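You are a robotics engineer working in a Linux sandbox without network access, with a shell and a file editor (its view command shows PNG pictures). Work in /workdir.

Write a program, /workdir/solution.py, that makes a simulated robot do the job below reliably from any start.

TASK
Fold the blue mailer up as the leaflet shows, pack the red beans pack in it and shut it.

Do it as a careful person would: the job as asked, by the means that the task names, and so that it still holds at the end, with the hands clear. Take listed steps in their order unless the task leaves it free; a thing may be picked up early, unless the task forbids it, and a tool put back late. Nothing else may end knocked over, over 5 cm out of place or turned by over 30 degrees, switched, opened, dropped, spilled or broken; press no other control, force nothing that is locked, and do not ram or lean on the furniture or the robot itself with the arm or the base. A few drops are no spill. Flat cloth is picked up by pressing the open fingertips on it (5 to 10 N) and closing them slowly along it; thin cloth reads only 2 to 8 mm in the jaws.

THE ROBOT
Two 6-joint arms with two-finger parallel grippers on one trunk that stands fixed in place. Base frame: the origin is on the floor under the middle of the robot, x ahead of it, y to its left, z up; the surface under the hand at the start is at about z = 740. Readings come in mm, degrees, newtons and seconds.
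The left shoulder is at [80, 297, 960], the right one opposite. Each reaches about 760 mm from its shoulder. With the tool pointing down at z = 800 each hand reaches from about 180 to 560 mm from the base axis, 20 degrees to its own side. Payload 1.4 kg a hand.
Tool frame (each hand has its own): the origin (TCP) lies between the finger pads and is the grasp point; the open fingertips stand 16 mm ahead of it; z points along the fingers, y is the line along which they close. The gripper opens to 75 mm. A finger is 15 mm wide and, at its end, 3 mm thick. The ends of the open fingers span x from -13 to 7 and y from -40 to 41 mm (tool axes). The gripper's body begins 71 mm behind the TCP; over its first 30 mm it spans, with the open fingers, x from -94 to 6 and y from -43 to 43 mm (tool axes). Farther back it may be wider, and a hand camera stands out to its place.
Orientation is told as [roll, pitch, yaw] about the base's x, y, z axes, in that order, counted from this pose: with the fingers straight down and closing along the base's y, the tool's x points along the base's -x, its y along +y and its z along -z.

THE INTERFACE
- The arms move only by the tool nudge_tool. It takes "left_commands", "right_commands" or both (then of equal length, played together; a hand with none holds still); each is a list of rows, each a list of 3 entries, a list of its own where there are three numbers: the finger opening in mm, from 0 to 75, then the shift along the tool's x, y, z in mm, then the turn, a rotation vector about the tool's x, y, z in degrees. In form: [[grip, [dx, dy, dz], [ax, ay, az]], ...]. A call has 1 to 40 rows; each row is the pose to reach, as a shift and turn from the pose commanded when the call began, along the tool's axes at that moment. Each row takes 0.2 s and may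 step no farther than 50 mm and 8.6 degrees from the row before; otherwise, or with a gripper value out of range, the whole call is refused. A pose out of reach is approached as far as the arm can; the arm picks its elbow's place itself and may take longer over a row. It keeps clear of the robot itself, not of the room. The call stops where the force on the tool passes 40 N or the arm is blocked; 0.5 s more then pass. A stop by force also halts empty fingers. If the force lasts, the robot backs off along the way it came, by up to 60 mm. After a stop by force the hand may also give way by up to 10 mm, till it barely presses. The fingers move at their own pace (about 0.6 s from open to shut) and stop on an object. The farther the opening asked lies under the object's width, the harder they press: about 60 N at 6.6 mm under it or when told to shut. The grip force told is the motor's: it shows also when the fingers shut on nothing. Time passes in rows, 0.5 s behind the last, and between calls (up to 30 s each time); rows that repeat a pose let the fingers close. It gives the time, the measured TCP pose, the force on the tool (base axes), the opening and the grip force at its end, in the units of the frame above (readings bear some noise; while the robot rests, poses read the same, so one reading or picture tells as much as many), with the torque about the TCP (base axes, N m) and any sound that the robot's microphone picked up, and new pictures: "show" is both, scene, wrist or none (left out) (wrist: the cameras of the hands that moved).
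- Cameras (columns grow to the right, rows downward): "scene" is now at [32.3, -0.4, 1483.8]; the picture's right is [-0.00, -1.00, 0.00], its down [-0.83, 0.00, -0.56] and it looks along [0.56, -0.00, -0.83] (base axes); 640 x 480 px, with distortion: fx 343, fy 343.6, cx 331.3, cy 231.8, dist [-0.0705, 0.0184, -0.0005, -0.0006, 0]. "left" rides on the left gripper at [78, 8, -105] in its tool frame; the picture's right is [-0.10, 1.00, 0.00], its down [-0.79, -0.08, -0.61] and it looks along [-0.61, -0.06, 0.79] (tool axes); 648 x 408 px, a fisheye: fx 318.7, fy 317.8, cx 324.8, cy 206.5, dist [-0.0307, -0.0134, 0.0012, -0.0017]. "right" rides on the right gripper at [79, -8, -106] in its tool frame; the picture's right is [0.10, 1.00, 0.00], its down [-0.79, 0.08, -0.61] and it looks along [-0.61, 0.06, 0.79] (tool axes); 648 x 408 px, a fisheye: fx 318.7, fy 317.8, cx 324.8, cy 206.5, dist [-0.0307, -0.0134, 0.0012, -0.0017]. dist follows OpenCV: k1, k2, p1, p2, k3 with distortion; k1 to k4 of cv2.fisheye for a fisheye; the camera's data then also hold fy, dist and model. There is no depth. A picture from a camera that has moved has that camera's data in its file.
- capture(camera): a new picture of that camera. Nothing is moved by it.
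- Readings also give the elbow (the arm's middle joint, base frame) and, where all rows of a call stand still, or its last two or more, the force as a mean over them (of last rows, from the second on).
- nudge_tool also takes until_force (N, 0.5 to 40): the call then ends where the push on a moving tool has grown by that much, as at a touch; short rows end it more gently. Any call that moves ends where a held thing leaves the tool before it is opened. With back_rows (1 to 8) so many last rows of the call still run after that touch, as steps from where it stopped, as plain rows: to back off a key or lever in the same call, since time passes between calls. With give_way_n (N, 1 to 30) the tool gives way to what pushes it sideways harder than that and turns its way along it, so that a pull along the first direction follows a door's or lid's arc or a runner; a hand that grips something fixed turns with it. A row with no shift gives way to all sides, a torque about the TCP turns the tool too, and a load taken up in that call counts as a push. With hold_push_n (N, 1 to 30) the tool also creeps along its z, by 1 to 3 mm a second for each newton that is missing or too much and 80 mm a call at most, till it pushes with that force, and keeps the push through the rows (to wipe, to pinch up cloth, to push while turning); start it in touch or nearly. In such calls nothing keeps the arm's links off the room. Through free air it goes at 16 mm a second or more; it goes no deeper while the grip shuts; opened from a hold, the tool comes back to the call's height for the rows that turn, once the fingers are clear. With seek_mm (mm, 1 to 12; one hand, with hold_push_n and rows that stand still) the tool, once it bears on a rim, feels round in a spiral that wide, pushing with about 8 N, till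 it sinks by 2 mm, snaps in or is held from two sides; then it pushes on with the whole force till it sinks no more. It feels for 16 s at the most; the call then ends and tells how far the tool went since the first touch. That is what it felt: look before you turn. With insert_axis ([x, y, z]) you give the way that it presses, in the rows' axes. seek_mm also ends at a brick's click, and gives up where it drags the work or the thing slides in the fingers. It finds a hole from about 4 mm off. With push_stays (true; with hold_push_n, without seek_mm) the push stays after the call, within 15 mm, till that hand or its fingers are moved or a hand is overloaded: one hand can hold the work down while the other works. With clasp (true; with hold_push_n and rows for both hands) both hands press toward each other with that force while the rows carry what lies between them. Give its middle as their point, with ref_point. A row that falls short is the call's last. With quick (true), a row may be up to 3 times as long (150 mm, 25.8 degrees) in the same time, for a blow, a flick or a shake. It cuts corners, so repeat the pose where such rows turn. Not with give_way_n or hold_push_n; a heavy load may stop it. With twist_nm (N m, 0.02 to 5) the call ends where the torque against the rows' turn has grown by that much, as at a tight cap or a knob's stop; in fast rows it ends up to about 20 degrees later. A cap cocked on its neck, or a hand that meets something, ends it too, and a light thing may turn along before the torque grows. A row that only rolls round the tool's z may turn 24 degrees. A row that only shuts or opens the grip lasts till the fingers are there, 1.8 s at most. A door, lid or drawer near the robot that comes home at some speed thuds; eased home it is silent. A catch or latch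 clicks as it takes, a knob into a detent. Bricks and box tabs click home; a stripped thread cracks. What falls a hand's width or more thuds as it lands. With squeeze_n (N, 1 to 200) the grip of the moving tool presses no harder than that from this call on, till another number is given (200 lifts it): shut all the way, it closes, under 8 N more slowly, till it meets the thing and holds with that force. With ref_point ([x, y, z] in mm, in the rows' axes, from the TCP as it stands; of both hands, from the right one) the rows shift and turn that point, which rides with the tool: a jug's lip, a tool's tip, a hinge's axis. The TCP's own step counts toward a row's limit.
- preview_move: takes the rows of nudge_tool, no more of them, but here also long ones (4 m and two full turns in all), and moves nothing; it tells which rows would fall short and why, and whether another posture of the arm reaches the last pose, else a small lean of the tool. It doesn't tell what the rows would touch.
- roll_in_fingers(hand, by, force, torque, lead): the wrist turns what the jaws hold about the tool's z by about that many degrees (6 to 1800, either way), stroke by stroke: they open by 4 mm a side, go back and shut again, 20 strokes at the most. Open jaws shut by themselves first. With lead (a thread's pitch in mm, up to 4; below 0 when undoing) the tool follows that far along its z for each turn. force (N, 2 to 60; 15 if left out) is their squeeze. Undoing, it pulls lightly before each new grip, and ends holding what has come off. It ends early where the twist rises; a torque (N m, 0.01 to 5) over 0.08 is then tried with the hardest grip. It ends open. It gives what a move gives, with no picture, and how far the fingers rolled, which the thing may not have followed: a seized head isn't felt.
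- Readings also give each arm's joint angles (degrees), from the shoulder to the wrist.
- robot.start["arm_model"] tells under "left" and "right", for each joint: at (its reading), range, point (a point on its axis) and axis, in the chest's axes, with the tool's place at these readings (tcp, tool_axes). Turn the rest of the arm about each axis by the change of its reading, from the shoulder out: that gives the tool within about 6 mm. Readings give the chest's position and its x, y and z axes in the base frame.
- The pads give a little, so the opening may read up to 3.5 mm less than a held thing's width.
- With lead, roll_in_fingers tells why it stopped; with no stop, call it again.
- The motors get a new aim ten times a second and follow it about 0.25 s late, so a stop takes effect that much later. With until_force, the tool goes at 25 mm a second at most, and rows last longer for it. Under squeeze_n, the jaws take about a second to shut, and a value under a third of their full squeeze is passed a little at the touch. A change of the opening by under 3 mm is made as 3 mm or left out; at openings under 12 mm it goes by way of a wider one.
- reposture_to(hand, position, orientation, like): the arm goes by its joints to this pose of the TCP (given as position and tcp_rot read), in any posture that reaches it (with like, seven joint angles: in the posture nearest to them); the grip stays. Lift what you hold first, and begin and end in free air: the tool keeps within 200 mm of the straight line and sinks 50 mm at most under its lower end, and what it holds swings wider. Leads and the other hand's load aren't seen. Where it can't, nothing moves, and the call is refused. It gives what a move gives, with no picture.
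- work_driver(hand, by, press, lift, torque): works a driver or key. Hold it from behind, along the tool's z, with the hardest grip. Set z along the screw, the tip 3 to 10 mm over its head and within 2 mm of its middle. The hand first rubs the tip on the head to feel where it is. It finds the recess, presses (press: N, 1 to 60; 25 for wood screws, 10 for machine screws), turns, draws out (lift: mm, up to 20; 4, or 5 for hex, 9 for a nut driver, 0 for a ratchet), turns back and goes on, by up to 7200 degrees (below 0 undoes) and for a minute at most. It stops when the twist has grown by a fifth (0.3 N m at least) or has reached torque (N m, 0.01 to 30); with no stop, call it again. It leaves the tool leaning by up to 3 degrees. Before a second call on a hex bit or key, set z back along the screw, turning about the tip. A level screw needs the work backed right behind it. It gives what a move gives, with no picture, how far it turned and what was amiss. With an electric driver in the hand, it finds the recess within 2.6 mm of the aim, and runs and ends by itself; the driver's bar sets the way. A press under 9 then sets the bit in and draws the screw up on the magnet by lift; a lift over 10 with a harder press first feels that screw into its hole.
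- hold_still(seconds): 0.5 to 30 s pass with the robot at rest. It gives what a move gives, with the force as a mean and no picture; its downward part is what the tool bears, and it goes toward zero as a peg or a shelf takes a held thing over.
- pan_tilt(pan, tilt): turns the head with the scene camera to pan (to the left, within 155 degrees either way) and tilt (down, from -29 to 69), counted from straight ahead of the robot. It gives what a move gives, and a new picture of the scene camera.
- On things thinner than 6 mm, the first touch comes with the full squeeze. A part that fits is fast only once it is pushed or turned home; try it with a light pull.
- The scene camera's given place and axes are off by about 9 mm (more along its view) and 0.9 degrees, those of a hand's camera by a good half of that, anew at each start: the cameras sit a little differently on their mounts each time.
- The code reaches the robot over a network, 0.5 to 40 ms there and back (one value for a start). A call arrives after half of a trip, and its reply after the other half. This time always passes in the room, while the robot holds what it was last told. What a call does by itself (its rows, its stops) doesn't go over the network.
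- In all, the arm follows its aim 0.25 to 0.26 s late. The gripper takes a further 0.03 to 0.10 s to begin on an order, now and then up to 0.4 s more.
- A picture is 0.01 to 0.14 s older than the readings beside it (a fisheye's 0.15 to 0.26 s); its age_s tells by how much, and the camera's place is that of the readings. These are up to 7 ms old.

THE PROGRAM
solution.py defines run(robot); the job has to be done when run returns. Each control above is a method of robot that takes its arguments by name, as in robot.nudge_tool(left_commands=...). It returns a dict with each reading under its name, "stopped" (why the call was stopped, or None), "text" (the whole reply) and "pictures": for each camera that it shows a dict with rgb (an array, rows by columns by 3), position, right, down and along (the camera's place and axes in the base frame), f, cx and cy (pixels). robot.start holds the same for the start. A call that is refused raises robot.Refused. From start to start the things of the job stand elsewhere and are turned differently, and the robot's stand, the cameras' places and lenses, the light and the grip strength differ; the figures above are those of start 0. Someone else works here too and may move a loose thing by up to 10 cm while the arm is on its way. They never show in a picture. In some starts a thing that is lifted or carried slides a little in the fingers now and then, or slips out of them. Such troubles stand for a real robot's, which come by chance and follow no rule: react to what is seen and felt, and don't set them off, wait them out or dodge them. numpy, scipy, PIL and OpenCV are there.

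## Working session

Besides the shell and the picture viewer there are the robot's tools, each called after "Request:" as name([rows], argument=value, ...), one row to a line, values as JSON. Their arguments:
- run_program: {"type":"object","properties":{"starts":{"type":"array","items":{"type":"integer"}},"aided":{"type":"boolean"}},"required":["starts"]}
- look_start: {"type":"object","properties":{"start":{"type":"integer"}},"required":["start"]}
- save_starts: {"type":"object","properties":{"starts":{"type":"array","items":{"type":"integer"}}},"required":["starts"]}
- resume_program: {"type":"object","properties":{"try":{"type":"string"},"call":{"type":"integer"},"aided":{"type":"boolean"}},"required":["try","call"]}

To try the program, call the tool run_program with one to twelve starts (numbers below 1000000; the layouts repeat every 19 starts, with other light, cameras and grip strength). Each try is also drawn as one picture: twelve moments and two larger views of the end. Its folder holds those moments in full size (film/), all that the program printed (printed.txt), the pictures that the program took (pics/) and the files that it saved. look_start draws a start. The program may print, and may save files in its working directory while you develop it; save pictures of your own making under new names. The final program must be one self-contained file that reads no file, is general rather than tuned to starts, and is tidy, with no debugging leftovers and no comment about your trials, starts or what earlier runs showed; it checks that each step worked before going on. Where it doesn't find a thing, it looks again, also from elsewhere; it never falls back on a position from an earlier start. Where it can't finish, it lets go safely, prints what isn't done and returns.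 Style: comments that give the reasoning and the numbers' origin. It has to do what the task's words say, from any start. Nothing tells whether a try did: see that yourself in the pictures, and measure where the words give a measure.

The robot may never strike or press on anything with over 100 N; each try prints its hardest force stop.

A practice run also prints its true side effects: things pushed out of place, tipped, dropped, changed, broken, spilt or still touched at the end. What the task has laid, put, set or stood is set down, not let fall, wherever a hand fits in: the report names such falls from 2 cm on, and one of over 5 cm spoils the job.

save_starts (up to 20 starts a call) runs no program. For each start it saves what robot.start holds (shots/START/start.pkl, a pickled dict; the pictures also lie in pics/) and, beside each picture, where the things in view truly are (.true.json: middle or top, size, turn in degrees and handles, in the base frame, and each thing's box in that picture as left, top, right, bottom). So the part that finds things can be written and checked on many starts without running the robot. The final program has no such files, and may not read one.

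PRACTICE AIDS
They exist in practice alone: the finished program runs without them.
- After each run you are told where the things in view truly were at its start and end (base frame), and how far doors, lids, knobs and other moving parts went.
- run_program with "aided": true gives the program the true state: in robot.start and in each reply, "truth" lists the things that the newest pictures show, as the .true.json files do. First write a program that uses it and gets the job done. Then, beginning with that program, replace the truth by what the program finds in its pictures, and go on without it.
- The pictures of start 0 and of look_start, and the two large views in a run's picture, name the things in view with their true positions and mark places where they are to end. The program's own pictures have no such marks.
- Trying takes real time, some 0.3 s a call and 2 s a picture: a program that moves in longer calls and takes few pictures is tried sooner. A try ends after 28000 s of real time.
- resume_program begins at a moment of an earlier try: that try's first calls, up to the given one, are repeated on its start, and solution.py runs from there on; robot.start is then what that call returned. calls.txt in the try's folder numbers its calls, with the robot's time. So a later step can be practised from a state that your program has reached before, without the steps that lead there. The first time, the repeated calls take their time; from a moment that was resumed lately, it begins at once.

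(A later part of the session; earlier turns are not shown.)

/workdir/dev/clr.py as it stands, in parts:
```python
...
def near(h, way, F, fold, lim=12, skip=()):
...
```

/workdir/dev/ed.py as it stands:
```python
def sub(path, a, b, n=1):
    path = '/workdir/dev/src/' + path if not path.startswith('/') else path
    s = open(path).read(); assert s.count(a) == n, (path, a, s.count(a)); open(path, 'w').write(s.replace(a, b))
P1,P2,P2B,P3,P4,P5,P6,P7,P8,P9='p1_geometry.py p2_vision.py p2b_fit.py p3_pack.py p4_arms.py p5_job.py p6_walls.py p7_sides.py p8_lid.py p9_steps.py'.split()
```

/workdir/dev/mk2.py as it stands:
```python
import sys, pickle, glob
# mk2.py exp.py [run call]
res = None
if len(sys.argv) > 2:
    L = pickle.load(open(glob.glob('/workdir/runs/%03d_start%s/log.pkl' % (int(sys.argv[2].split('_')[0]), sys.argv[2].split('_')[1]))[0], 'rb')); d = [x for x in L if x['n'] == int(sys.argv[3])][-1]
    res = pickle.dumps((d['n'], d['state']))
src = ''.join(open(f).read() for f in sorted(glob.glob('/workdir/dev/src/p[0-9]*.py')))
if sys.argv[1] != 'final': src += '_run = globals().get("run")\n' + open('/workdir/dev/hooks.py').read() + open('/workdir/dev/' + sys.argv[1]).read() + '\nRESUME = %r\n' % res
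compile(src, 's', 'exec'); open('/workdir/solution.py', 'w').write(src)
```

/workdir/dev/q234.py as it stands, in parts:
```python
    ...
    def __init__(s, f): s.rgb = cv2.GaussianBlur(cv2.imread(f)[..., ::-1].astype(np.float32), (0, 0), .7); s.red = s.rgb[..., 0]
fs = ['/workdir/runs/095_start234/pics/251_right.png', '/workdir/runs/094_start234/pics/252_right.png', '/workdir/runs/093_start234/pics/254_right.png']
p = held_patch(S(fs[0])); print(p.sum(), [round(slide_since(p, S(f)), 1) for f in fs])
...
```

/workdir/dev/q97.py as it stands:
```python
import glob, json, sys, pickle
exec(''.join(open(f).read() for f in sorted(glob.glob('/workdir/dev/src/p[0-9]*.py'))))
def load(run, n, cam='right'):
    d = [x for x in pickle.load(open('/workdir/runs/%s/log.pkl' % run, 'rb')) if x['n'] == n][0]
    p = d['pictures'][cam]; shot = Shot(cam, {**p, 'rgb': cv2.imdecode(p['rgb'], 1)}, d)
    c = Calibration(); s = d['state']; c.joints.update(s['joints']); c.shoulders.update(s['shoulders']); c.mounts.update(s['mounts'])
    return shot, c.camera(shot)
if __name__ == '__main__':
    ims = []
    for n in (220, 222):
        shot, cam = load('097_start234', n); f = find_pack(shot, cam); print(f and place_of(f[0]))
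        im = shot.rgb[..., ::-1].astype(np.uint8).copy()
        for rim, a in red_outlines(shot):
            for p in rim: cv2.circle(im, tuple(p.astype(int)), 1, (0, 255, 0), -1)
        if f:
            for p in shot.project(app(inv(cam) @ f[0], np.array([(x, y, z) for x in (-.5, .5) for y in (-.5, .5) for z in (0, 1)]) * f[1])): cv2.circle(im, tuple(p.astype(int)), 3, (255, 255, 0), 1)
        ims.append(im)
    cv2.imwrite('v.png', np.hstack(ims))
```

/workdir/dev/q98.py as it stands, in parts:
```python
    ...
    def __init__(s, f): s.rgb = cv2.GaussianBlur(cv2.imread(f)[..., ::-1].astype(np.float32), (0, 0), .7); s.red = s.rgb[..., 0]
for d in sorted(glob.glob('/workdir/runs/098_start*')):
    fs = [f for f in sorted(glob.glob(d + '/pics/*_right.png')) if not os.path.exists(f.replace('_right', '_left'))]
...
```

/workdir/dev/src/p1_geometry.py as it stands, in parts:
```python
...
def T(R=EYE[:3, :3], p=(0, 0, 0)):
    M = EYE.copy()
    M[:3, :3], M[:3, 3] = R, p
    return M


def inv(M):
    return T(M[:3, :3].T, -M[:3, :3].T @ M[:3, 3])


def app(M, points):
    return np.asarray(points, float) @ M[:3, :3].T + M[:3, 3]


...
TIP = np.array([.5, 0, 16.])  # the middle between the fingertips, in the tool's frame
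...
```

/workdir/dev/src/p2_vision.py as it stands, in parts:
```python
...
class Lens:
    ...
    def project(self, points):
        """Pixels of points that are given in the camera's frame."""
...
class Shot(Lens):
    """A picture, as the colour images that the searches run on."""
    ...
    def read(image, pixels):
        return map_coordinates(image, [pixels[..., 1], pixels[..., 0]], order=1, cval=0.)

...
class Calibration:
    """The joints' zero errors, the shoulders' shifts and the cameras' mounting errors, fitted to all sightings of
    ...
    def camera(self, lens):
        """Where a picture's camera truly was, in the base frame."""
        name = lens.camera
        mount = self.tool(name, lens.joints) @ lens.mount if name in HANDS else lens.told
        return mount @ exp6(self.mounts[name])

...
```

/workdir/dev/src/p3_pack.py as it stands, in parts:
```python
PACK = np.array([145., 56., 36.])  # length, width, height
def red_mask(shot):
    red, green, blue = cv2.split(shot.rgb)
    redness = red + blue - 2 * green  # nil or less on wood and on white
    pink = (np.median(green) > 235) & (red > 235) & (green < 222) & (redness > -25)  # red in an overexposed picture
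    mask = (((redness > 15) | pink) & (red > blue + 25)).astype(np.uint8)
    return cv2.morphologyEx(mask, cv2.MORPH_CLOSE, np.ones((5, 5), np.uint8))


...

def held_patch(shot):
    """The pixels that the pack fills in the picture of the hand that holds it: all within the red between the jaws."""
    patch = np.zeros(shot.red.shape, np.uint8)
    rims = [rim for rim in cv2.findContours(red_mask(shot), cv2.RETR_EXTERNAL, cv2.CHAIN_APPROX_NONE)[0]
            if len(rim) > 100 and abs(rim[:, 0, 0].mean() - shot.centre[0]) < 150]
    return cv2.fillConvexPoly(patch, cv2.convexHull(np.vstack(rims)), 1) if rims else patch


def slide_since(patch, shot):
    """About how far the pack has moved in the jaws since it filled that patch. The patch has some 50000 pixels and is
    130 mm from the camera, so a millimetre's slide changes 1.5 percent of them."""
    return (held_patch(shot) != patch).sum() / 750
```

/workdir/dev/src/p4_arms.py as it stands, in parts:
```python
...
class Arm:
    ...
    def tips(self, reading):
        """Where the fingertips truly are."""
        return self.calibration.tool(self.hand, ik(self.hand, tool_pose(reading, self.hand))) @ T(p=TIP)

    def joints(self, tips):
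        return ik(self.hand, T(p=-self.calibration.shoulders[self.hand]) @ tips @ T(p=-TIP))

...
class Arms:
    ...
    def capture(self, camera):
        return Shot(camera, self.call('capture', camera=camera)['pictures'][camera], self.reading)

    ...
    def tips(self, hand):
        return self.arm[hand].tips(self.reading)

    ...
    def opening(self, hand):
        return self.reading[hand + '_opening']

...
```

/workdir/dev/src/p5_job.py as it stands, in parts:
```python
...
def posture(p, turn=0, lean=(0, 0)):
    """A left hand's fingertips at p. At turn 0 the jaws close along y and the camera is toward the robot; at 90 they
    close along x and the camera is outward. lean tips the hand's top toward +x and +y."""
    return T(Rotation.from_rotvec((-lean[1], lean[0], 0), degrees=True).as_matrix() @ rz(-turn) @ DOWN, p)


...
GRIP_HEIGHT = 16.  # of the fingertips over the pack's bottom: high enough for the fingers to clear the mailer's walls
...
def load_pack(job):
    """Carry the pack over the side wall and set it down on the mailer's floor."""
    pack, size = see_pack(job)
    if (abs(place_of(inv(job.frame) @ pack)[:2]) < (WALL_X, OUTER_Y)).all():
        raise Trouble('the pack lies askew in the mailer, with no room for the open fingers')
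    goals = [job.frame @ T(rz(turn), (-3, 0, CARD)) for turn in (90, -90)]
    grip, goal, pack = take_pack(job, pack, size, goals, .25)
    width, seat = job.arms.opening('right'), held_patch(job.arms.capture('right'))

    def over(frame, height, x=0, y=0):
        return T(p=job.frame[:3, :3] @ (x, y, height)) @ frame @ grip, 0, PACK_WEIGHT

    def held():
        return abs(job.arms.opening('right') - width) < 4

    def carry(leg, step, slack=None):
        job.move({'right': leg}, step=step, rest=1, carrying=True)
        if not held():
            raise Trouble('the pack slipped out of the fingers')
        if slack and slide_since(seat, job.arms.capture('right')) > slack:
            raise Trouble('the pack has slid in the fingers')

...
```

View /workdir/dev/v.png

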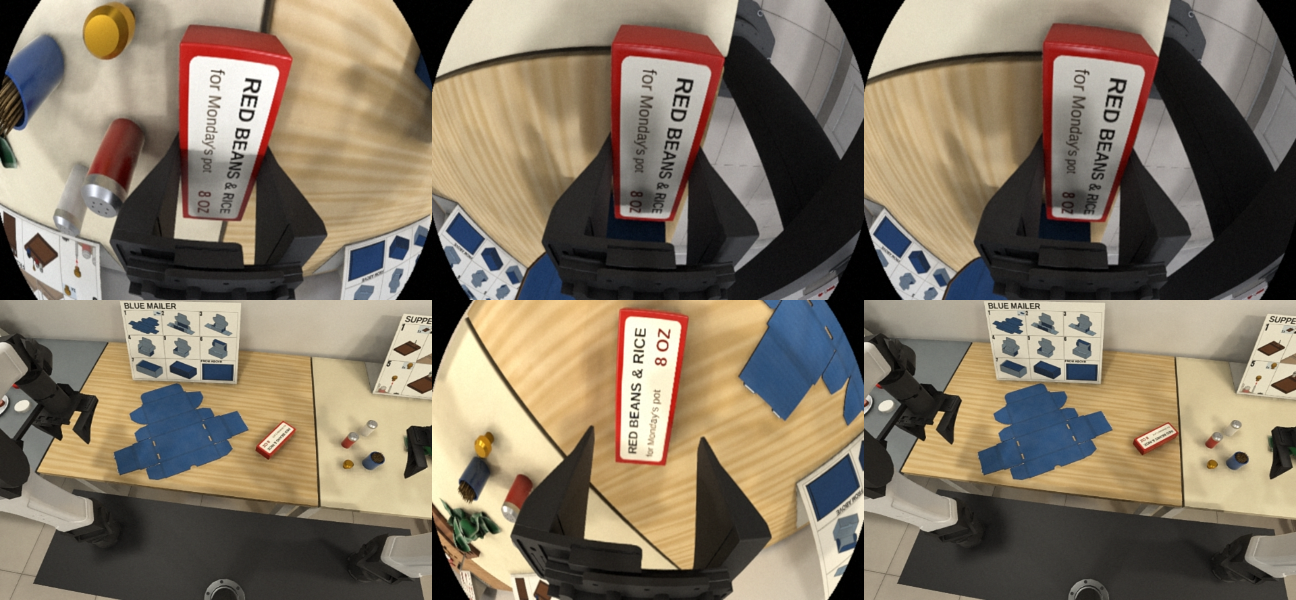

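```bash
cd /workdir/dev && export OMP_NUM_THREADS=1 && cat > e35.py <<'E'
from ed import *
s = open('/workdir/dev/src/' + P3).read()
old = s[s.index('def held_patch(shot):'):]
new = '''class HeldPack:
    """How the pack looks to the camera of the hand that has just gripped it, where pose is its pose in that camera's
    frame. Only red within 4 mm of its outline counts, since other red things may stand near."""

    def __init__(self, shot, pose, size):
        points = np.mgrid[-2:3, -1:2, 0:2].reshape(3, -1).T / (4, 2, 1) * (size + (8, 8, 0))
        self.region = self.filled(shot, [shot.project(app(pose, points))])
        self.patch = self.seen(shot)

    @staticmethod
    def filled(shot, rims):
        patch = np.zeros(shot.red.shape, np.uint8)
        return cv2.fillConvexPoly(patch, cv2.convexHull(np.vstack(rims).astype(np.int32)), 1) if rims else patch

    def seen(self, shot):
        rims, _ = cv2.findContours(red_mask(shot) & self.region, cv2.RETR_EXTERNAL, cv2.CHAIN_APPROX_NONE)
        return self.filled(shot, [rim for rim in rims if len(rim) > 100])

    def slide(self, shot):
        """About how far it has moved in the jaws since. Its patch has some 50000 pixels and is 130 mm from the camera,
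        so a millimetre's slide changes 1.5 percent of them."""
        return (self.seen(shot) != self.patch).sum() / 750


'''
sub(P3, old, new)
sub(P5, '''    width, seat = job.arms.opening('right'), held_patch(job.arms.capture('right'))
''', '''    width, shot = job.arms.opening('right'), job.arms.capture('right')
    seat = HeldPack(shot, inv(job.calibration.camera(shot)) @ job.arms.tips('right') @ inv(grip), size)
''')
sub(P5, "slide_since(seat, job.arms.capture('right')) > slack", "seat.slide(job.arms.capture('right')) > slack")
E
PYTHONPATH=. python3 e35.py; awk 'length>120{print FILENAME": "FNR": "length}' src/*.py; cat > q99.py <<'E'
import os, json
from q97 import *
def nominal(f):
    j = json.load(open(f.replace('.png', '.json'))); j = j.get('camera', j) if isinstance(j.get('camera'), dict) else j
    d = dict(right_tcp_rot=[0, 0, 0], right_position=[400, -200, 800], right_opening=56)
    return Shot('right', {'model': 'fisheye', **j, 'rgb': cv2.imread(f)[..., ::-1]}, d)
shot0, cam0 = load('097_start234', 206); CAM = inv(shot0.mount) @ T(p=TIP)
def best(shot):
    o = []
    for along in range(-40, 41, 8):
        grip = posture((np.sign(along) * max(abs(along) - 16, 0) / 2, 0, GRIP_HEIGHT), 0, (along, 0))
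        h = HeldPack(shot, CAM @ inv(grip), PACK); o.append((h.patch.sum() * (1 + h.patch.sum() / h.region.sum()) , along, h))
    return max(o, key=lambda x: x[0])[1:]
ims = []
for d in sorted(glob.glob('/workdir/runs/098_start*')):
    fs = [f for f in sorted(glob.glob(d + '/pics/2*_right.png')) if not os.path.exists(f.replace('_right', '_left'))][1:]
    a, h = best(nominal(fs[0])); print(d[-3:], a, h.patch.sum(), h.region.sum(), [round(float(h.slide(nominal(f))), 1) for f in fs[1:3]])
    if d[-3:] in ('254', '255'):
        im = cv2.imread(fs[0])
        for m, c in ((h.region, (0, 255, 0)), (h.patch, (255, 255, 0))): cv2.drawContours(im, cv2.findContours(m, 0, 1)[0], -1, c, 1)
        ims.append(im)
cv2.imwrite('v.png', np.hstack(ims))
R = '/workdir/runs/'
a, h = best(nominal(R + '095_start234/pics/251_right.png')); print('234:', a, [h.slide(nominal(R + f)) for f in ('094_start234/pics/252_right.png', '093_start234/pics/254_right.png')])
for run, n0, ns in (('096_start234', 206, [211]), ('096_start234', 223, [225]), ('096_start234', 240, [242, 244]), ('097_start234', 206, [211]), ('097_start234', 226, [228, 230])):
    shot, cam = load(run, n0); d = [x for x in pickle.load(open(R + run + '/log.pkl', 'rb')) if x['n'] == n0][0]
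    c = Calibration(); s = d['state']; c.joints.update(s['joints']); c.shoulders.update(s['shoulders'])
    h = HeldPack(shot, inv(cam) @ Arm('right', d, c).tips(d) @ inv(posture((0, 0, 16))), PACK); print(run, n0, h.patch.sum(), h.region.sum(), [round(float(h.slide(load(run, n)[0])), 1) for n in ns])
E
python3 q99.py
```

```text
244 0 41761 50538 [0.6, 0.6]
245 0 34443 50538 [0.5, 0.5]
246 0 43396 50538 [0.5, 0.5]
247 0 43326 50538 [0.3, 0.5]
248 8 43321 51332 [0.4, 0.4]
249 0 41662 50538 [0.2, 0.4]
250 0 36898 50538 [0.6, 0.6]
251 -8 44529 50986 [0.5, 0.6]
252 0 39426 50538 [0.5, 0.5]
253 0 42009 50538 [0.6, 0.7]
254 -8 36307 50986 [0.4, 29.3]
255 0 40436 50538 [0.6, 0.7]
234: 0 [np.float64(8.270666666666667), np.float64(30.30666666666667)]
096_start234 206 49899 58695 [10.5]
096_start234 223 49601 58604 [0.1]
096_start234 240 52219 58615 [0.1, 0.3]
097_start234 206 50381 58793 [9.4]
097_start234 226 48475 58274 [3.5, 3.7]
```

View /workdir/dev/v.png

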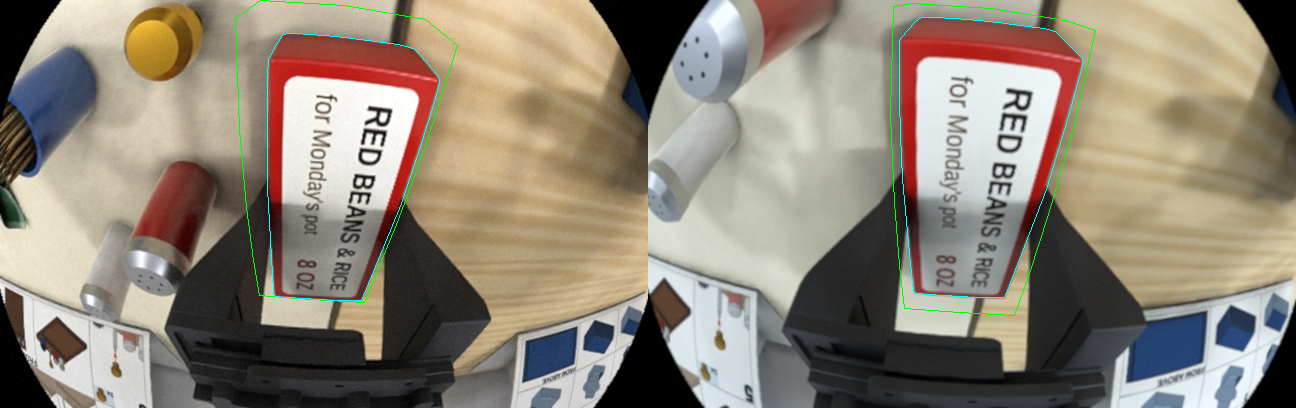

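```bash
cd /workdir/dev && export OMP_NUM_THREADS=1 && python3 - <<'E'
import json, glob, pickle, numpy as np
np.set_printoptions(precision=1, suppress=True)
for s in (244, 245, 254):
    j = json.load(open(sorted(glob.glob('/workdir/runs/098_start%d/pics/2*_right.json' % s))[-1])); print(s, {k: j[k] for k in ('f', 'fy', 'cx', 'cy') if k in j})
for run, d, t in [x for x in pickle.load(open('ps.pkl', 'rb')) if x[1]['n'] > 150 and 'right' in x[1]['pictures']][-14::2]:
    m = d['state']['mounts']['right']; p = d['pictures']['right']; print(run, np.array(m) if np.ndim(m) == 1 else np.array(m)[:3, 3], p['f'], p['cx'])
E
grep -n "def camera" -A12 src/p2_vision.py
cat > xl.py <<'E'
_slide = HeldPack.slide
def _s(self, shot):
    s = _slide(self, shot); whole = self.filled(shot, [r for r in cv2.findContours(red_mask(shot), 0, 1)[0] if len(r) > 100 and (self.region[r[:, 0, 1], r[:, 0, 0]]).any()])
    print('slid %.1f patch %d region %d outside %d' % (s, self.patch.sum(), self.region.sum(), (whole > self.region).sum())); return s
HeldPack.slide = _s
LAST = 'put the pack in'
E
```

```text
244 {'f': 318.7, 'fy': 317.8, 'cx': 324.8, 'cy': 206.5}
245 {'f': 318.7, 'fy': 317.8, 'cx': 324.8, 'cy': 206.5}
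254 {'f': 318.7, 'fy': 317.8, 'cx': 324.8, 'cy': 206.5}
086_start228 [ 3.6 -3.9  4.6 -0.6 -0.2  0.4] 318.7 324.8
086_start230 [ 0.7  4.5 -7.9 -0.3  0.3 -0.1] 318.7 324.8
092_start234 [-6.3  3.2 16.6 -0.4  0.3 -0.1] 318.7 324.8
096_start234 [-6.3  3.2 16.6 -0.4  0.3 -0.1] 318.7 324.8
096_start234 [-6.3  3.2 16.6 -0.4  0.3 -0.1] 318.7 324.8
097_start234 [-6.3  3.2 16.6 -0.4  0.3 -0.1] 318.7 324.8
097_start234 [-6.3  3.2 16.6 -0.4  0.3 -0.1] 318.7 324.8
293:    def camera(self, lens):
294-        """Where a picture's camera truly was, in the base frame."""
295-        name = lens.camera
296-        mount = self.tool(name, lens.joints) @ lens.mount if name in HANDS else lens.told
297-        return mount @ exp6(self.mounts[name])
298-
299-    def blank(self):
300-        return lying(*self.places[-1])
301-
302-    def add(self, shot):
303-        """Take in a picture of the blank at its latest place. Tells whether the outline was found in it."""
304-        camera = inv(self.blank()) @ self.camera(shot)
305-        known = sum(s[0].camera == shot.camera for s in self.sightings) >= 3
```

```bash
cd /workdir/dev && export OMP_NUM_THREADS=1 && python3 mk2.py final; rm -rf src_bak_099; cp -r src src_bak_099; wc -l ../solution.py; md5sum ../solution.py; grep -n "held_patch\|slide_since" ../solution.py; awk 'length>120{print FNR}' ../solution.py; sed -n '/^def load_pack/,/^    # Just off/p' ../solution.py
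```

```text
2013 ../solution.py
05e3fc7db190788d07f25d8f28e66a6d  ../solution.py
def load_pack(job):
    """Carry the pack over the side wall and set it down on the mailer's floor."""
    pack, size = see_pack(job)
    if (abs(place_of(inv(job.frame) @ pack)[:2]) < (WALL_X, OUTER_Y)).all():
        raise Trouble('the pack lies askew in the mailer, with no room for the open fingers')
    goals = [job.frame @ T(rz(turn), (-3, 0, CARD)) for turn in (90, -90)]
    grip, goal, pack = take_pack(job, pack, size, goals, .25)
    width, shot = job.arms.opening('right'), job.arms.capture('right')
    seat = HeldPack(shot, inv(job.calibration.camera(shot)) @ job.arms.tips('right') @ inv(grip), size)

    def over(frame, height, x=0, y=0):
        return T(p=job.frame[:3, :3] @ (x, y, height)) @ frame @ grip, 0, PACK_WEIGHT

    def held():
        return abs(job.arms.opening('right') - width) < 4

    def carry(leg, step, slack=None):
        job.move({'right': leg}, step=step, rest=1, carrying=True)
        if not held():
            raise Trouble('the pack slipped out of the fingers')
        if slack and seat.slide(job.arms.capture('right')) > slack:
            raise Trouble('the pack has slid in the fingers')

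    # Just off the table till it is beside the mailer, well in front of the lid's wing, and turned only there.
```

Request:
run_program(starts=[256,257,258,259,260,261,262,263,264,265,266,267])

```text
start 256: the program ran to its end; ended at 718 s after 254 calls; force stops 0; side effects: none; picture: runs/099_start256/film.png
truly, at the start (base frame, mm): blue mailer middle [250.0, 99.0, 741.0], turned -86.0 degrees; red beans pack middle [463.0, -103.0, 758.0], turned 135.0 degrees; blue mailer inside top [254.0, 99.0, 743.0], turned -86.0 degrees; toothpick cup middle [302.0, -471.0, 774.0], turned -90.0 degrees; blue mailer left lid wing middle [412.0, 220.0, 741.0], turned to 0.0 degrees (shut 90.0, open 0.0); blue mailer left back ear middle [326.0, 223.0, 741.0], turned to 0.0 degrees (shut 90.0, open 0.0); carrying knob middle [282.0, -391.0, 755.0], turned -90.0 degrees; cayenne shaker middle [372.0, -401.0, 774.0], turned -90.0 degrees; blue mailer lid middle [419.0, 110.0, 741.0], turned to -0.0 degrees (shut 90.0, open 0.0); blue mailer back wall middle [335.0, 104.0, 741.0], turned to -0.0 degrees (shut 90.0, open 0.0); blue mailer left outer wall middle [241.0, 228.0, 741.0], turned to -0.0 degrees (shut 90.0, open 0.0); salt shaker middle [432.0, -471.0, 774.0], turned -90.0 degrees; blue mailer left wall top middle [239.0, 263.0, 741.0], turned to 0.0 degrees (shut 90.0, open 0.0); blue mailer left inner wall middle [236.0, 297.0, 741.0], turned to 0.0 degrees (shut 90.0, open 0.0); blue mailer tuck flap middle [499.0, 115.0, 741.0], turned to -0.0 degrees (shut 90.0, open 0.0); blue mailer left front ear middle [158.0, 211.0, 741.0], turned to -0.0 degrees (shut 90.0, open 0.0)
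truly, at the end (base frame, mm): blue mailer left wall top middle [366.0, 153.0, 805.0], turned to 79.0 degrees (shut 90.0, open 0.0); blue mailer right wall top middle [367.0, -38.0, 805.0], turned to 78.9 degrees (shut 90.0, open 0.0); blue mailer left outer wall middle [366.0, 156.0, 773.0], turned to 89.7 degrees (shut 90.0, open 0.0); blue mailer left inner wall middle [366.0, 149.0, 775.0], turned to 100.2 degrees (shut 90.0, open 0.0); blue mailer right outer wall middle [367.0, -41.0, 773.0], turned to 89.7 degrees (shut 90.0, open 0.0); blue mailer left lid wing middle [367.0, 142.0, 779.0], turned to 95.8 degrees (shut 90.0, open 0.0); blue mailer right inner wall middle [367.0, -34.0, 775.0], turned to 100.3 degrees (shut 90.0, open 0.0); blue mailer lid middle [367.0, 57.0, 802.0], turned to 91.4 degrees (shut 90.0, open 0.0); blue mailer front wall middle [312.0, 57.0, 773.0], turned to 89.3 degrees (shut 90.0, open 0.0); blue mailer tuck flap middle [315.0, 57.0, 772.0], turned to 88.2 degrees (shut 90.0, open 0.0); blue mailer back wall middle [420.0, 58.0, 773.0], turned to 91.1 degrees (shut 90.0, open 0.0); cayenne shaker middle [372.0, -401.0, 774.0], turned -90.0 degrees; carrying knob middle [282.0, -391.0, 755.0], turned -90.0 degrees; toothpick cup middle [302.0, -471.0, 774.0], turned -90.0 degrees; leaflet middle [703.0, 195.0, 873.0], turned -88.0 degrees; salt shaker middle [432.0, -471.0, 774.0], turned -90.0 degrees
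truly, parts that move: blue mailer left lid wing turns from 90 (shut) to 0 (open) degrees: 0 at the start, 0 to 164.4 on the way, 95.8 at the end; blue mailer left back ear turns from 90 (shut) to 0 (open) degrees: 0 at the start, -35.1 to 160 on the way, 89.5 at the end; blue mailer lid turns from 90 (shut) to 0 (open) degrees: -0 at the start, -29 to 91.4 on the way, 91.4 at the end; blue mailer back wall turns from 90 (shut) to 0 (open) degrees: -0 at the start, -0 to 150.1 on the way, 91.1 at the end; blue mailer left outer wall turns from 90 (shut) to 0 (open) degrees: -0 at the start, -0.1 to 90.5 on the way, 89.7 at the end; blue mailer left wall top turns from 90 (shut) to 0 (open) degrees: 0 at the start, 0 to 80.7 on the way, 79 at the end; blue mailer left inner wall turns from 90 (shut) to 0 (open) degrees: 0 at the start, 0 to 154.2 on the way, 100.2 at the end; blue mailer tuck flap turns from 90 (shut) to 0 (open) degrees: -0 at the start, -0.3 to 120.7 on the way, 88.2 at the end
The mailer is folded, packed and shut.

start 257: the program ran to its end; ended at 717 s after 258 calls; force stops 0; side effects: none; picture: runs/099_start257/film.png
truly, at the start (base frame, mm): blue mailer middle [285.0, 150.0, 741.0], turned -83.0 degrees; red beans pack middle [431.0, -176.0, 758.0], turned 60.0 degrees; blue mailer inside top [289.0, 151.0, 743.0], turned -83.0 degrees; blue mailer right inner wall middle [309.0, -47.0, 741.0], turned to 0.0 degrees (shut 90.0, open 0.0); blue mailer right wall top middle [305.0, -13.0, 741.0], turned to 0.0 degrees (shut 90.0, open 0.0); blue mailer right outer wall middle [301.0, 21.0, 741.0], turned to -0.0 degrees (shut 90.0, open 0.0); blue mailer right front ear middle [216.0, 22.0, 741.0], turned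 to -0.0 degrees (shut 90.0, open 0.0); blue mailer right back ear middle [383.0, 42.0, 741.0], turned to 0.0 degrees (shut 90.0, open 0.0); blue mailer left outer wall middle [270.0, 279.0, 741.0], turned to -0.0 degrees (shut 90.0, open 0.0); blue mailer left back ear middle [355.0, 278.0, 741.0], turned to 0.0 degrees (shut 90.0, open 0.0); blue mailer left wall top middle [266.0, 314.0, 741.0], turned to 0.0 degrees (shut 90.0, open 0.0); blue mailer back wall middle [370.0, 160.0, 741.0], turned to -0.0 degrees (shut 90.0, open 0.0); blue mailer left inner wall middle [262.0, 348.0, 741.0], turned to 0.0 degrees (shut 90.0, open 0.0); blue mailer front wall middle [201.0, 140.0, 741.0], turned to 0.0 degrees (shut 90.0, open 0.0); blue mailer left front ear middle [188.0, 258.0, 741.0], turned to -0.0 degrees (shut 90.0, open 0.0); blue mailer left lid wing middle [441.0, 280.0, 741.0], turned to 0.0 degrees (shut 90.0, open 0.0)
truly, at the end (base frame, mm): blue mailer right wall top middle [368.0, -44.0, 805.0], turned to 79.7 degrees (shut 90.0, open 0.0); blue mailer left wall top middle [370.0, 146.0, 805.0], turned to 79.3 degrees (shut 90.0, open 0.0); blue mailer left outer wall middle [370.0, 149.0, 773.0], turned to 89.7 degrees (shut 90.0, open 0.0); blue mailer right outer wall middle [368.0, -48.0, 773.0], turned to 89.6 degrees (shut 90.0, open 0.0); blue mailer left inner wall middle [370.0, 142.0, 775.0], turned to 99.9 degrees (shut 90.0, open 0.0); blue mailer right inner wall middle [368.0, -40.0, 775.0], turned to 99.5 degrees (shut 90.0, open 0.0); blue mailer lid middle [369.0, 51.0, 802.0], turned to 91.4 degrees (shut 90.0, open 0.0); blue mailer front wall middle [315.0, 51.0, 773.0], turned to 89.2 degrees (shut 90.0, open 0.0); blue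 mailer tuck flap middle [318.0, 51.0, 772.0], turned to 88.2 degrees (shut 90.0, open 0.0); blue mailer back wall middle [422.0, 51.0, 773.0], turned to 91.2 degrees (shut 90.0, open 0.0); cayenne shaker middle [372.0, -451.0, 774.0], turned -90.0 degrees; carrying knob middle [282.0, -441.0, 755.0], turned -90.0 degrees; leaflet middle [702.0, 1.0, 873.0], turned -96.0 degrees; toothpick cup middle [302.0, -521.0, 774.0], turned -90.0 degrees; salt shaker middle [432.0, -521.0, 774.0], turned -90.0 degrees
truly, parts that move: blue mailer right inner wall turns from 90 (shut) to 0 (open) degrees: 0 at the start, 0 to 154.2 on the way, 99.5 at the end; blue mailer right wall top turns from 90 (shut) to 0 (open) degrees: 0 at the start, 0 to 81.6 on the way, 79.7 at the end; blue mailer right outer wall turns from 90 (shut) to 0 (open) degrees: -0 at the start, -0 to 90.5 on the way, 89.6 at the end; blue mailer right front ear turns from 90 (shut) to 0 (open) degrees: -0 at the start, -15.8 to 150.4 on the way, 89.5 at the end; blue mailer right back ear turns from 90 (shut) to 0 (open) degrees: 0 at the start, -31.7 to 158.8 on the way, 89.5 at the end; blue mailer left outer wall turns from 90 (shut) to 0 (open) degrees: -0 at the start, -0.1 to 90.5 on the way, 89.7 at the end; blue mailer left back ear turns from 90 (shut) to 0 (open) degrees: 0 at the start, -31.7 to 157.4 on the way, 89.5 at the end; blue mailer left wall top turns from 90 (shut) to 0 (open) degrees: 0 at the start, 0 to 80.8 on the way, 79.3 at the end
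The mailer is folded, packed and shut.

start 258: the program ran to its end; ended at 736 s after 266 calls; force stops 0; side effects: none; picture: runs/099_start258/film.png
truly, at the start (base frame, mm): blue mailer middle [293.0, 136.0, 741.0], turned -80.0 degrees; red beans pack middle [453.0, -151.0, 758.0], turned -135.0 degrees; blue mailer inside top [297.0, 136.0, 743.0], turned -80.0 degrees; blue mailer right wall top middle [322.0, -27.0, 741.0], turned to 0.0 degrees (shut 90.0, open 0.0); blue mailer right front ear middle [231.0, 4.0, 741.0], turned to -0.0 degrees (shut 90.0, open 0.0); blue mailer left back ear middle [355.0, 267.0, 741.0], turned to 0.0 degrees (shut 90.0, open 0.0); blue mailer right outer wall middle [316.0, 8.0, 741.0], turned to -0.0 degrees (shut 90.0, open 0.0); blue mailer right inner wall middle [328.0, -60.0, 741.0], turned to 0.0 degrees (shut 90.0, open 0.0); blue mailer left outer wall middle [270.0, 264.0, 741.0], turned to -0.0 degrees (shut 90.0, open 0.0); blue mailer back wall middle [377.0, 151.0, 741.0], turned to -0.0 degrees (shut 90.0, open 0.0); blue mailer left wall top middle [264.0, 298.0, 741.0], turned to 0.0 degrees (shut 90.0, open 0.0); blue mailer left lid wing middle [440.0, 274.0, 741.0], turned to 0.0 degrees (shut 90.0, open 0.0); blue mailer left inner wall middle [258.0, 332.0, 741.0], turned to 0.0 degrees (shut 90.0, open 0.0); blue mailer lid middle [460.0, 165.0, 741.0], turned to -0.0 degrees (shut 90.0, open 0.0); blue mailer right back ear middle [396.0, 33.0, 741.0], turned to 0.0 degrees (shut 90.0, open 0.0); blue mailer left front ear middle [189.0, 238.0, 741.0], turned to -0.0 degrees (shut 90.0, open 0.0)
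truly, at the end (base frame, mm): blue mailer right wall top middle [370.0, -43.0, 805.0], turned to 78.9 degrees (shut 90.0, open 0.0); blue mailer left wall top middle [372.0, 147.0, 805.0], turned to 78.9 degrees (shut 90.0, open 0.0); blue mailer right outer wall middle [370.0, -47.0, 773.0], turned to 89.7 degrees (shut 90.0, open 0.0); blue mailer left outer wall middle [372.0, 150.0, 773.0], turned to 89.7 degrees (shut 90.0, open 0.0); blue mailer right inner wall middle [370.0, -39.0, 775.0], turned to 100.4 degrees (shut 90.0, open 0.0); blue mailer left inner wall middle [372.0, 143.0, 775.0], turned to 100.3 degrees (shut 90.0, open 0.0); blue mailer left lid wing middle [373.0, 137.0, 779.0], turned to 93.9 degrees (shut 90.0, open 0.0); blue mailer lid middle [371.0, 52.0, 802.0], turned to 91.5 degrees (shut 90.0, open 0.0); blue mailer front wall middle [317.0, 52.0, 773.0], turned to 89.3 degrees (shut 90.0, open 0.0); blue mailer tuck flap middle [320.0, 52.0, 772.0], turned to 88.1 degrees (shut 90.0, open 0.0); blue mailer back wall middle [424.0, 51.0, 773.0], turned to 91.0 degrees (shut 90.0, open 0.0); carrying knob middle [332.0, -391.0, 755.0], turned -90.0 degrees; cayenne shaker middle [422.0, -401.0, 774.0], turned -90.0 degrees; toothpick cup middle [352.0, -471.0, 774.0], turned -90.0 degrees; salt shaker middle [482.0, -471.0, 774.0], turned -90.0 degrees; leaflet middle [747.0, 128.0, 873.0], turned -85.0 degrees
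truly, parts that move: blue mailer right wall top turns from 90 (shut) to 0 (open) degrees: 0 at the start, 0 to 80.7 on the way, 78.9 at the end; blue mailer right front ear turns from 90 (shut) to 0 (open) degrees: -0 at the start, -17.1 to 147 on the way, 89.5 at the end; blue mailer left back ear turns from 90 (shut) to 0 (open) degrees: 0 at the start, -31.7 to 158.5 on the way, 89.5 at the end; blue mailer right outer wall turns from 90 (shut) to 0 (open) degrees: -0 at the start, -0 to 90.5 on the way, 89.7 at the end; blue mailer right inner wall turns from 90 (shut) to 0 (open) degrees: 0 at the start, 0 to 154.2 on the way, 100.4 at the end; blue mailer left outer wall turns from 90 (shut) to 0 (open) degrees: -0 at the start, -0.1 to 90.5 on the way, 89.7 at the end; blue mailer back wall turns from 90 (shut) to 0 (open) degrees: -0 at the start, -0 to 149.2 on the way, 91 at the end; blue mailer left wall top turns from 90 (shut) to 0 (open) degrees: 0 at the start, 0 to 80.3 on the way, 78.9 at the end
The mailer is folded, packed and shut.

start 259: the program ran to its end; ended at 731 s after 263 calls; force stops 0; side effects: none; picture: runs/099_start259/film.png
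truly, at the start (base frame, mm): blue mailer middle [370.0, 148.0, 741.0], turned -117.0 degrees; red beans pack middle [538.0, -183.0, 758.0], turned -120.0 degrees; blue mailer inside top [373.0, 146.0, 743.0], turned -117.0 degrees; toothpick cup middle [402.0, -421.0, 774.0], turned -90.0 degrees; carrying knob middle [382.0, -341.0, 755.0], turned -90.0 degrees; blue mailer front wall middle [294.0, 188.0, 741.0], turned to 0.0 degrees (shut 90.0, open 0.0); cayenne shaker middle [472.0, -351.0, 774.0], turned -90.0 degrees; blue mailer right front ear middle [240.0, 82.0, 741.0], turned to -0.0 degrees (shut 90.0, open 0.0); blue mailer right outer wall middle [310.0, 33.0, 741.0], turned to -0.0 degrees (shut 90.0, open 0.0); blue mailer left front ear middle [350.0, 292.0, 741.0], turned to -0.0 degrees (shut 90.0, open 0.0); blue mailer right wall top middle [294.0, 2.0, 741.0], turned to 0.0 degrees (shut 90.0, open 0.0); salt shaker middle [532.0, -421.0, 774.0], turned -90.0 degrees; blue mailer back wall middle [446.0, 109.0, 741.0], turned to -0.0 degrees (shut 90.0, open 0.0); blue mailer left outer wall middle [430.0, 264.0, 741.0], turned to -0.0 degrees (shut 90.0, open 0.0); blue mailer right back ear middle [390.0, 4.0, 741.0], turned to 0.0 degrees (shut 90.0, open 0.0); blue mailer right inner wall middle [278.0, -28.0, 741.0], turned to 0.0 degrees (shut 90.0, open 0.0)
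truly, at the end (base frame, mm): blue mailer left wall top middle [372.0, 146.0, 805.0], turned to 79.3 degrees (shut 90.0, open 0.0); blue mailer right wall top middle [372.0, -44.0, 805.0], turned to 78.8 degrees (shut 90.0, open 0.0); blue mailer left outer wall middle [372.0, 149.0, 773.0], turned to 89.7 degrees (shut 90.0, open 0.0); blue mailer right outer wall middle [372.0, -48.0, 773.0], turned to 89.7 degrees (shut 90.0, open 0.0); blue mailer left inner wall middle [372.0, 142.0, 775.0], turned to 99.9 degrees (shut 90.0, open 0.0); blue mailer left lid wing middle [374.0, 137.0, 779.0], turned to 93.4 degrees (shut 90.0, open 0.0); blue mailer right inner wall middle [372.0, -40.0, 775.0], turned to 100.4 degrees (shut 90.0, open 0.0); blue mailer lid middle [373.0, 51.0, 802.0], turned to 91.4 degrees (shut 90.0, open 0.0); blue mailer front wall middle [318.0, 51.0, 773.0], turned to 89.3 degrees (shut 90.0, open 0.0); blue mailer tuck flap middle [321.0, 51.0, 772.0], turned to 88.2 degrees (shut 90.0, open 0.0); blue mailer back wall middle [426.0, 51.0, 773.0], turned to 91.1 degrees (shut 90.0, open 0.0); carrying knob middle [382.0, -341.0, 755.0], turned -90.0 degrees; cayenne shaker middle [472.0, -351.0, 774.0], turned -90.0 degrees; toothpick cup middle [402.0, -421.0, 774.0], turned -90.0 degrees; salt shaker middle [532.0, -421.0, 774.0], turned -90.0 degrees
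truly, parts that move: blue mailer front wall turns from 90 (shut) to 0 (open) degrees: 0 at the start, 0 to 144.9 on the way, 89.3 at the end; blue mailer right front ear turns from 90 (shut) to 0 (open) degrees: -0 at the start, -19.1 to 150.6 on the way, 89.5 at the end; blue mailer right outer wall turns from 90 (shut) to 0 (open) degrees: -0 at the start, -0 to 90.5 on the way, 89.7 at the end; blue mailer left front ear turns from 90 (shut) to 0 (open) degrees: -0 at the start, -19.1 to 154.8 on the way, 89.5 at the end; blue mailer right wall top turns from 90 (shut) to 0 (open) degrees: 0 at the start, 0 to 80.3 on the way, 78.8 at the end; blue mailer back wall turns from 90 (shut) to 0 (open) degrees: -0 at the start, -0 to 143.8 on the way, 91.1 at the end; blue mailer left outer wall turns from 90 (shut) to 0 (open) degrees: -0 at the start, -0.1 to 90.5 on the way, 89.7 at the end; blue mailer right back ear turns from 90 (shut) to 0 (open) degrees: 0 at the start, -16.9 to 156.5 on the way, 89.5 at the end
The mailer is folded, packed and shut.

start 260: the program ran to its end; ended at 736 s after 265 calls; force stops 0; side effects: none; picture: runs/099_start260/film.png
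truly, at the start (base frame, mm): blue mailer middle [281.0, 134.0, 741.0], turned -85.0 degrees; red beans pack middle [412.0, -143.0, 758.0], turned 114.0 degrees; blue mailer inside top [285.0, 135.0, 743.0], turned -85.0 degrees; toothpick cup middle [352.0, -421.0, 774.0], turned -90.0 degrees; carrying knob middle [332.0, -341.0, 755.0], turned -90.0 degrees; blue mailer left outer wall middle [269.0, 264.0, 741.0], turned to -0.0 degrees (shut 90.0, open 0.0); blue mailer left back ear middle [354.0, 260.0, 741.0], turned to 0.0 degrees (shut 90.0, open 0.0); blue mailer left wall top middle [266.0, 298.0, 741.0], turned to 0.0 degrees (shut 90.0, open 0.0); cayenne shaker middle [422.0, -351.0, 774.0], turned -90.0 degrees; blue mailer left inner wall middle [263.0, 333.0, 741.0], turned to 0.0 degrees (shut 90.0, open 0.0); blue mailer back wall middle [366.0, 142.0, 741.0], turned to -0.0 degrees (shut 90.0, open 0.0); blue mailer left front ear middle [186.0, 245.0, 741.0], turned to -0.0 degrees (shut 90.0, open 0.0); blue mailer left lid wing middle [440.0, 259.0, 741.0], turned to 0.0 degrees (shut 90.0, open 0.0); salt shaker middle [482.0, -421.0, 774.0], turned -90.0 degrees; blue mailer front wall middle [196.0, 127.0, 741.0], turned to -0.0 degrees (shut 90.0, open 0.0); blue mailer lid middle [450.0, 150.0, 741.0], turned to -0.0 degrees (shut 90.0, open 0.0)
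truly, at the end (base frame, mm): blue mailer right wall top middle [373.0, -46.0, 805.0], turned to 79.5 degrees (shut 90.0, open 0.0); blue mailer left wall top middle [377.0, 144.0, 805.0], turned to 78.7 degrees (shut 90.0, open 0.0); blue mailer right outer wall middle [373.0, -49.0, 773.0], turned to 89.7 degrees (shut 90.0, open 0.0); blue mailer right inner wall middle [373.0, -42.0, 775.0], turned to 99.7 degrees (shut 90.0, open 0.0); blue mailer left outer wall middle [378.0, 148.0, 773.0], turned to 89.7 degrees (shut 90.0, open 0.0); blue mailer left inner wall middle [377.0, 141.0, 775.0], turned to 100.5 degrees (shut 90.0, open 0.0); blue mailer lid middle [375.0, 49.0, 802.0], turned to 91.5 degrees (shut 90.0, open 0.0); blue mailer front wall middle [321.0, 51.0, 773.0], turned to 89.3 degrees (shut 90.0, open 0.0); blue mailer tuck flap middle [324.0, 50.0, 772.0], turned to 88.1 degrees (shut 90.0, open 0.0); carrying knob middle [332.0, -341.0, 755.0], turned -90.0 degrees; blue mailer back wall middle [428.0, 48.0, 773.0], turned to 91.0 degrees (shut 90.0, open 0.0); cayenne shaker middle [422.0, -351.0, 774.0], turned -90.0 degrees; toothpick cup middle [352.0, -421.0, 774.0], turned -90.0 degrees; salt shaker middle [482.0, -421.0, 774.0], turned -90.0 degrees; leaflet middle [748.0, 193.0, 873.0], turned -90.0 degrees
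truly, parts that move: blue mailer left outer wall turns from 90 (shut) to 0 (open) degrees: -0 at the start, -0.1 to 90.4 on the way, 89.7 at the end; blue mailer left back ear turns from 90 (shut) to 0 (open) degrees: 0 at the start, -33 to 157 on the way, 89.5 at the end; blue mailer left wall top turns from 90 (shut) to 0 (open) degrees: 0 at the start, 0 to 80.2 on the way, 78.7 at the end; blue mailer left inner wall turns from 90 (shut) to 0 (open) degrees: 0 at the start, 0 to 154.2 on the way, 100.5 at the end; blue mailer back wall turns from 90 (shut) to 0 (open) degrees: -0 at the start, -0 to 149.6 on the way, 91 at the end; blue mailer left front ear turns from 90 (shut) to 0 (open) degrees: -0 at the start, -17.6 to 150.6 on the way, 89.5 at the end; blue mailer left lid wing turns from 90 (shut) to 0 (open) degrees: 0 at the start, 0 to 159 on the way, 92.7 at the end; blue mailer front wall turns from 90 (shut) to 0 (open) degrees: -0 at the start, -0 to 144.3 on the way, 89.3 at the end
The mailer is folded, packed and shut.

start 261: the program ran to its end; ended at 781 s after 285 calls; force stops 0; side effects: none; picture: runs/099_start261/film.png
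truly, at the start (base frame, mm): blue mailer middle [374.0, 299.0, 741.0], turned -60.0 degrees; red beans pack middle [482.0, -130.0, 758.0], turned 19.0 degrees; blue mailer inside top [378.0, 301.0, 743.0], turned -60.0 degrees; toothpick cup middle [352.0, -371.0, 774.0], turned -90.0 degrees; carrying knob middle [332.0, -291.0, 755.0], turned -90.0 degrees; blue mailer left outer wall middle [310.0, 412.0, 741.0], turned to -0.0 degrees (shut 90.0, open 0.0); cayenne shaker middle [422.0, -301.0, 774.0], turned -90.0 degrees; blue mailer left back ear middle [388.0, 444.0, 741.0], turned to 0.0 degrees (shut 90.0, open 0.0); blue mailer left wall top middle [292.0, 442.0, 741.0], turned to 0.0 degrees (shut 90.0, open 0.0); blue mailer left inner wall middle [275.0, 472.0, 741.0], turned to 0.0 degrees (shut 90.0, open 0.0); blue mailer left front ear middle [242.0, 360.0, 741.0], turned to -0.0 degrees (shut 90.0, open 0.0); blue mailer back wall middle [448.0, 342.0, 741.0], turned to -0.0 degrees (shut 90.0, open 0.0); salt shaker middle [482.0, -371.0, 774.0], turned -90.0 degrees; blue mailer left lid wing middle [467.0, 479.0, 741.0], turned to 0.0 degrees (shut 90.0, open 0.0); blue mailer front wall middle [300.0, 257.0, 741.0], turned to 0.0 degrees (shut 90.0, open 0.0); blue mailer lid middle [521.0, 383.0, 741.0], turned to -0.0 degrees (shut 90.0, open 0.0)
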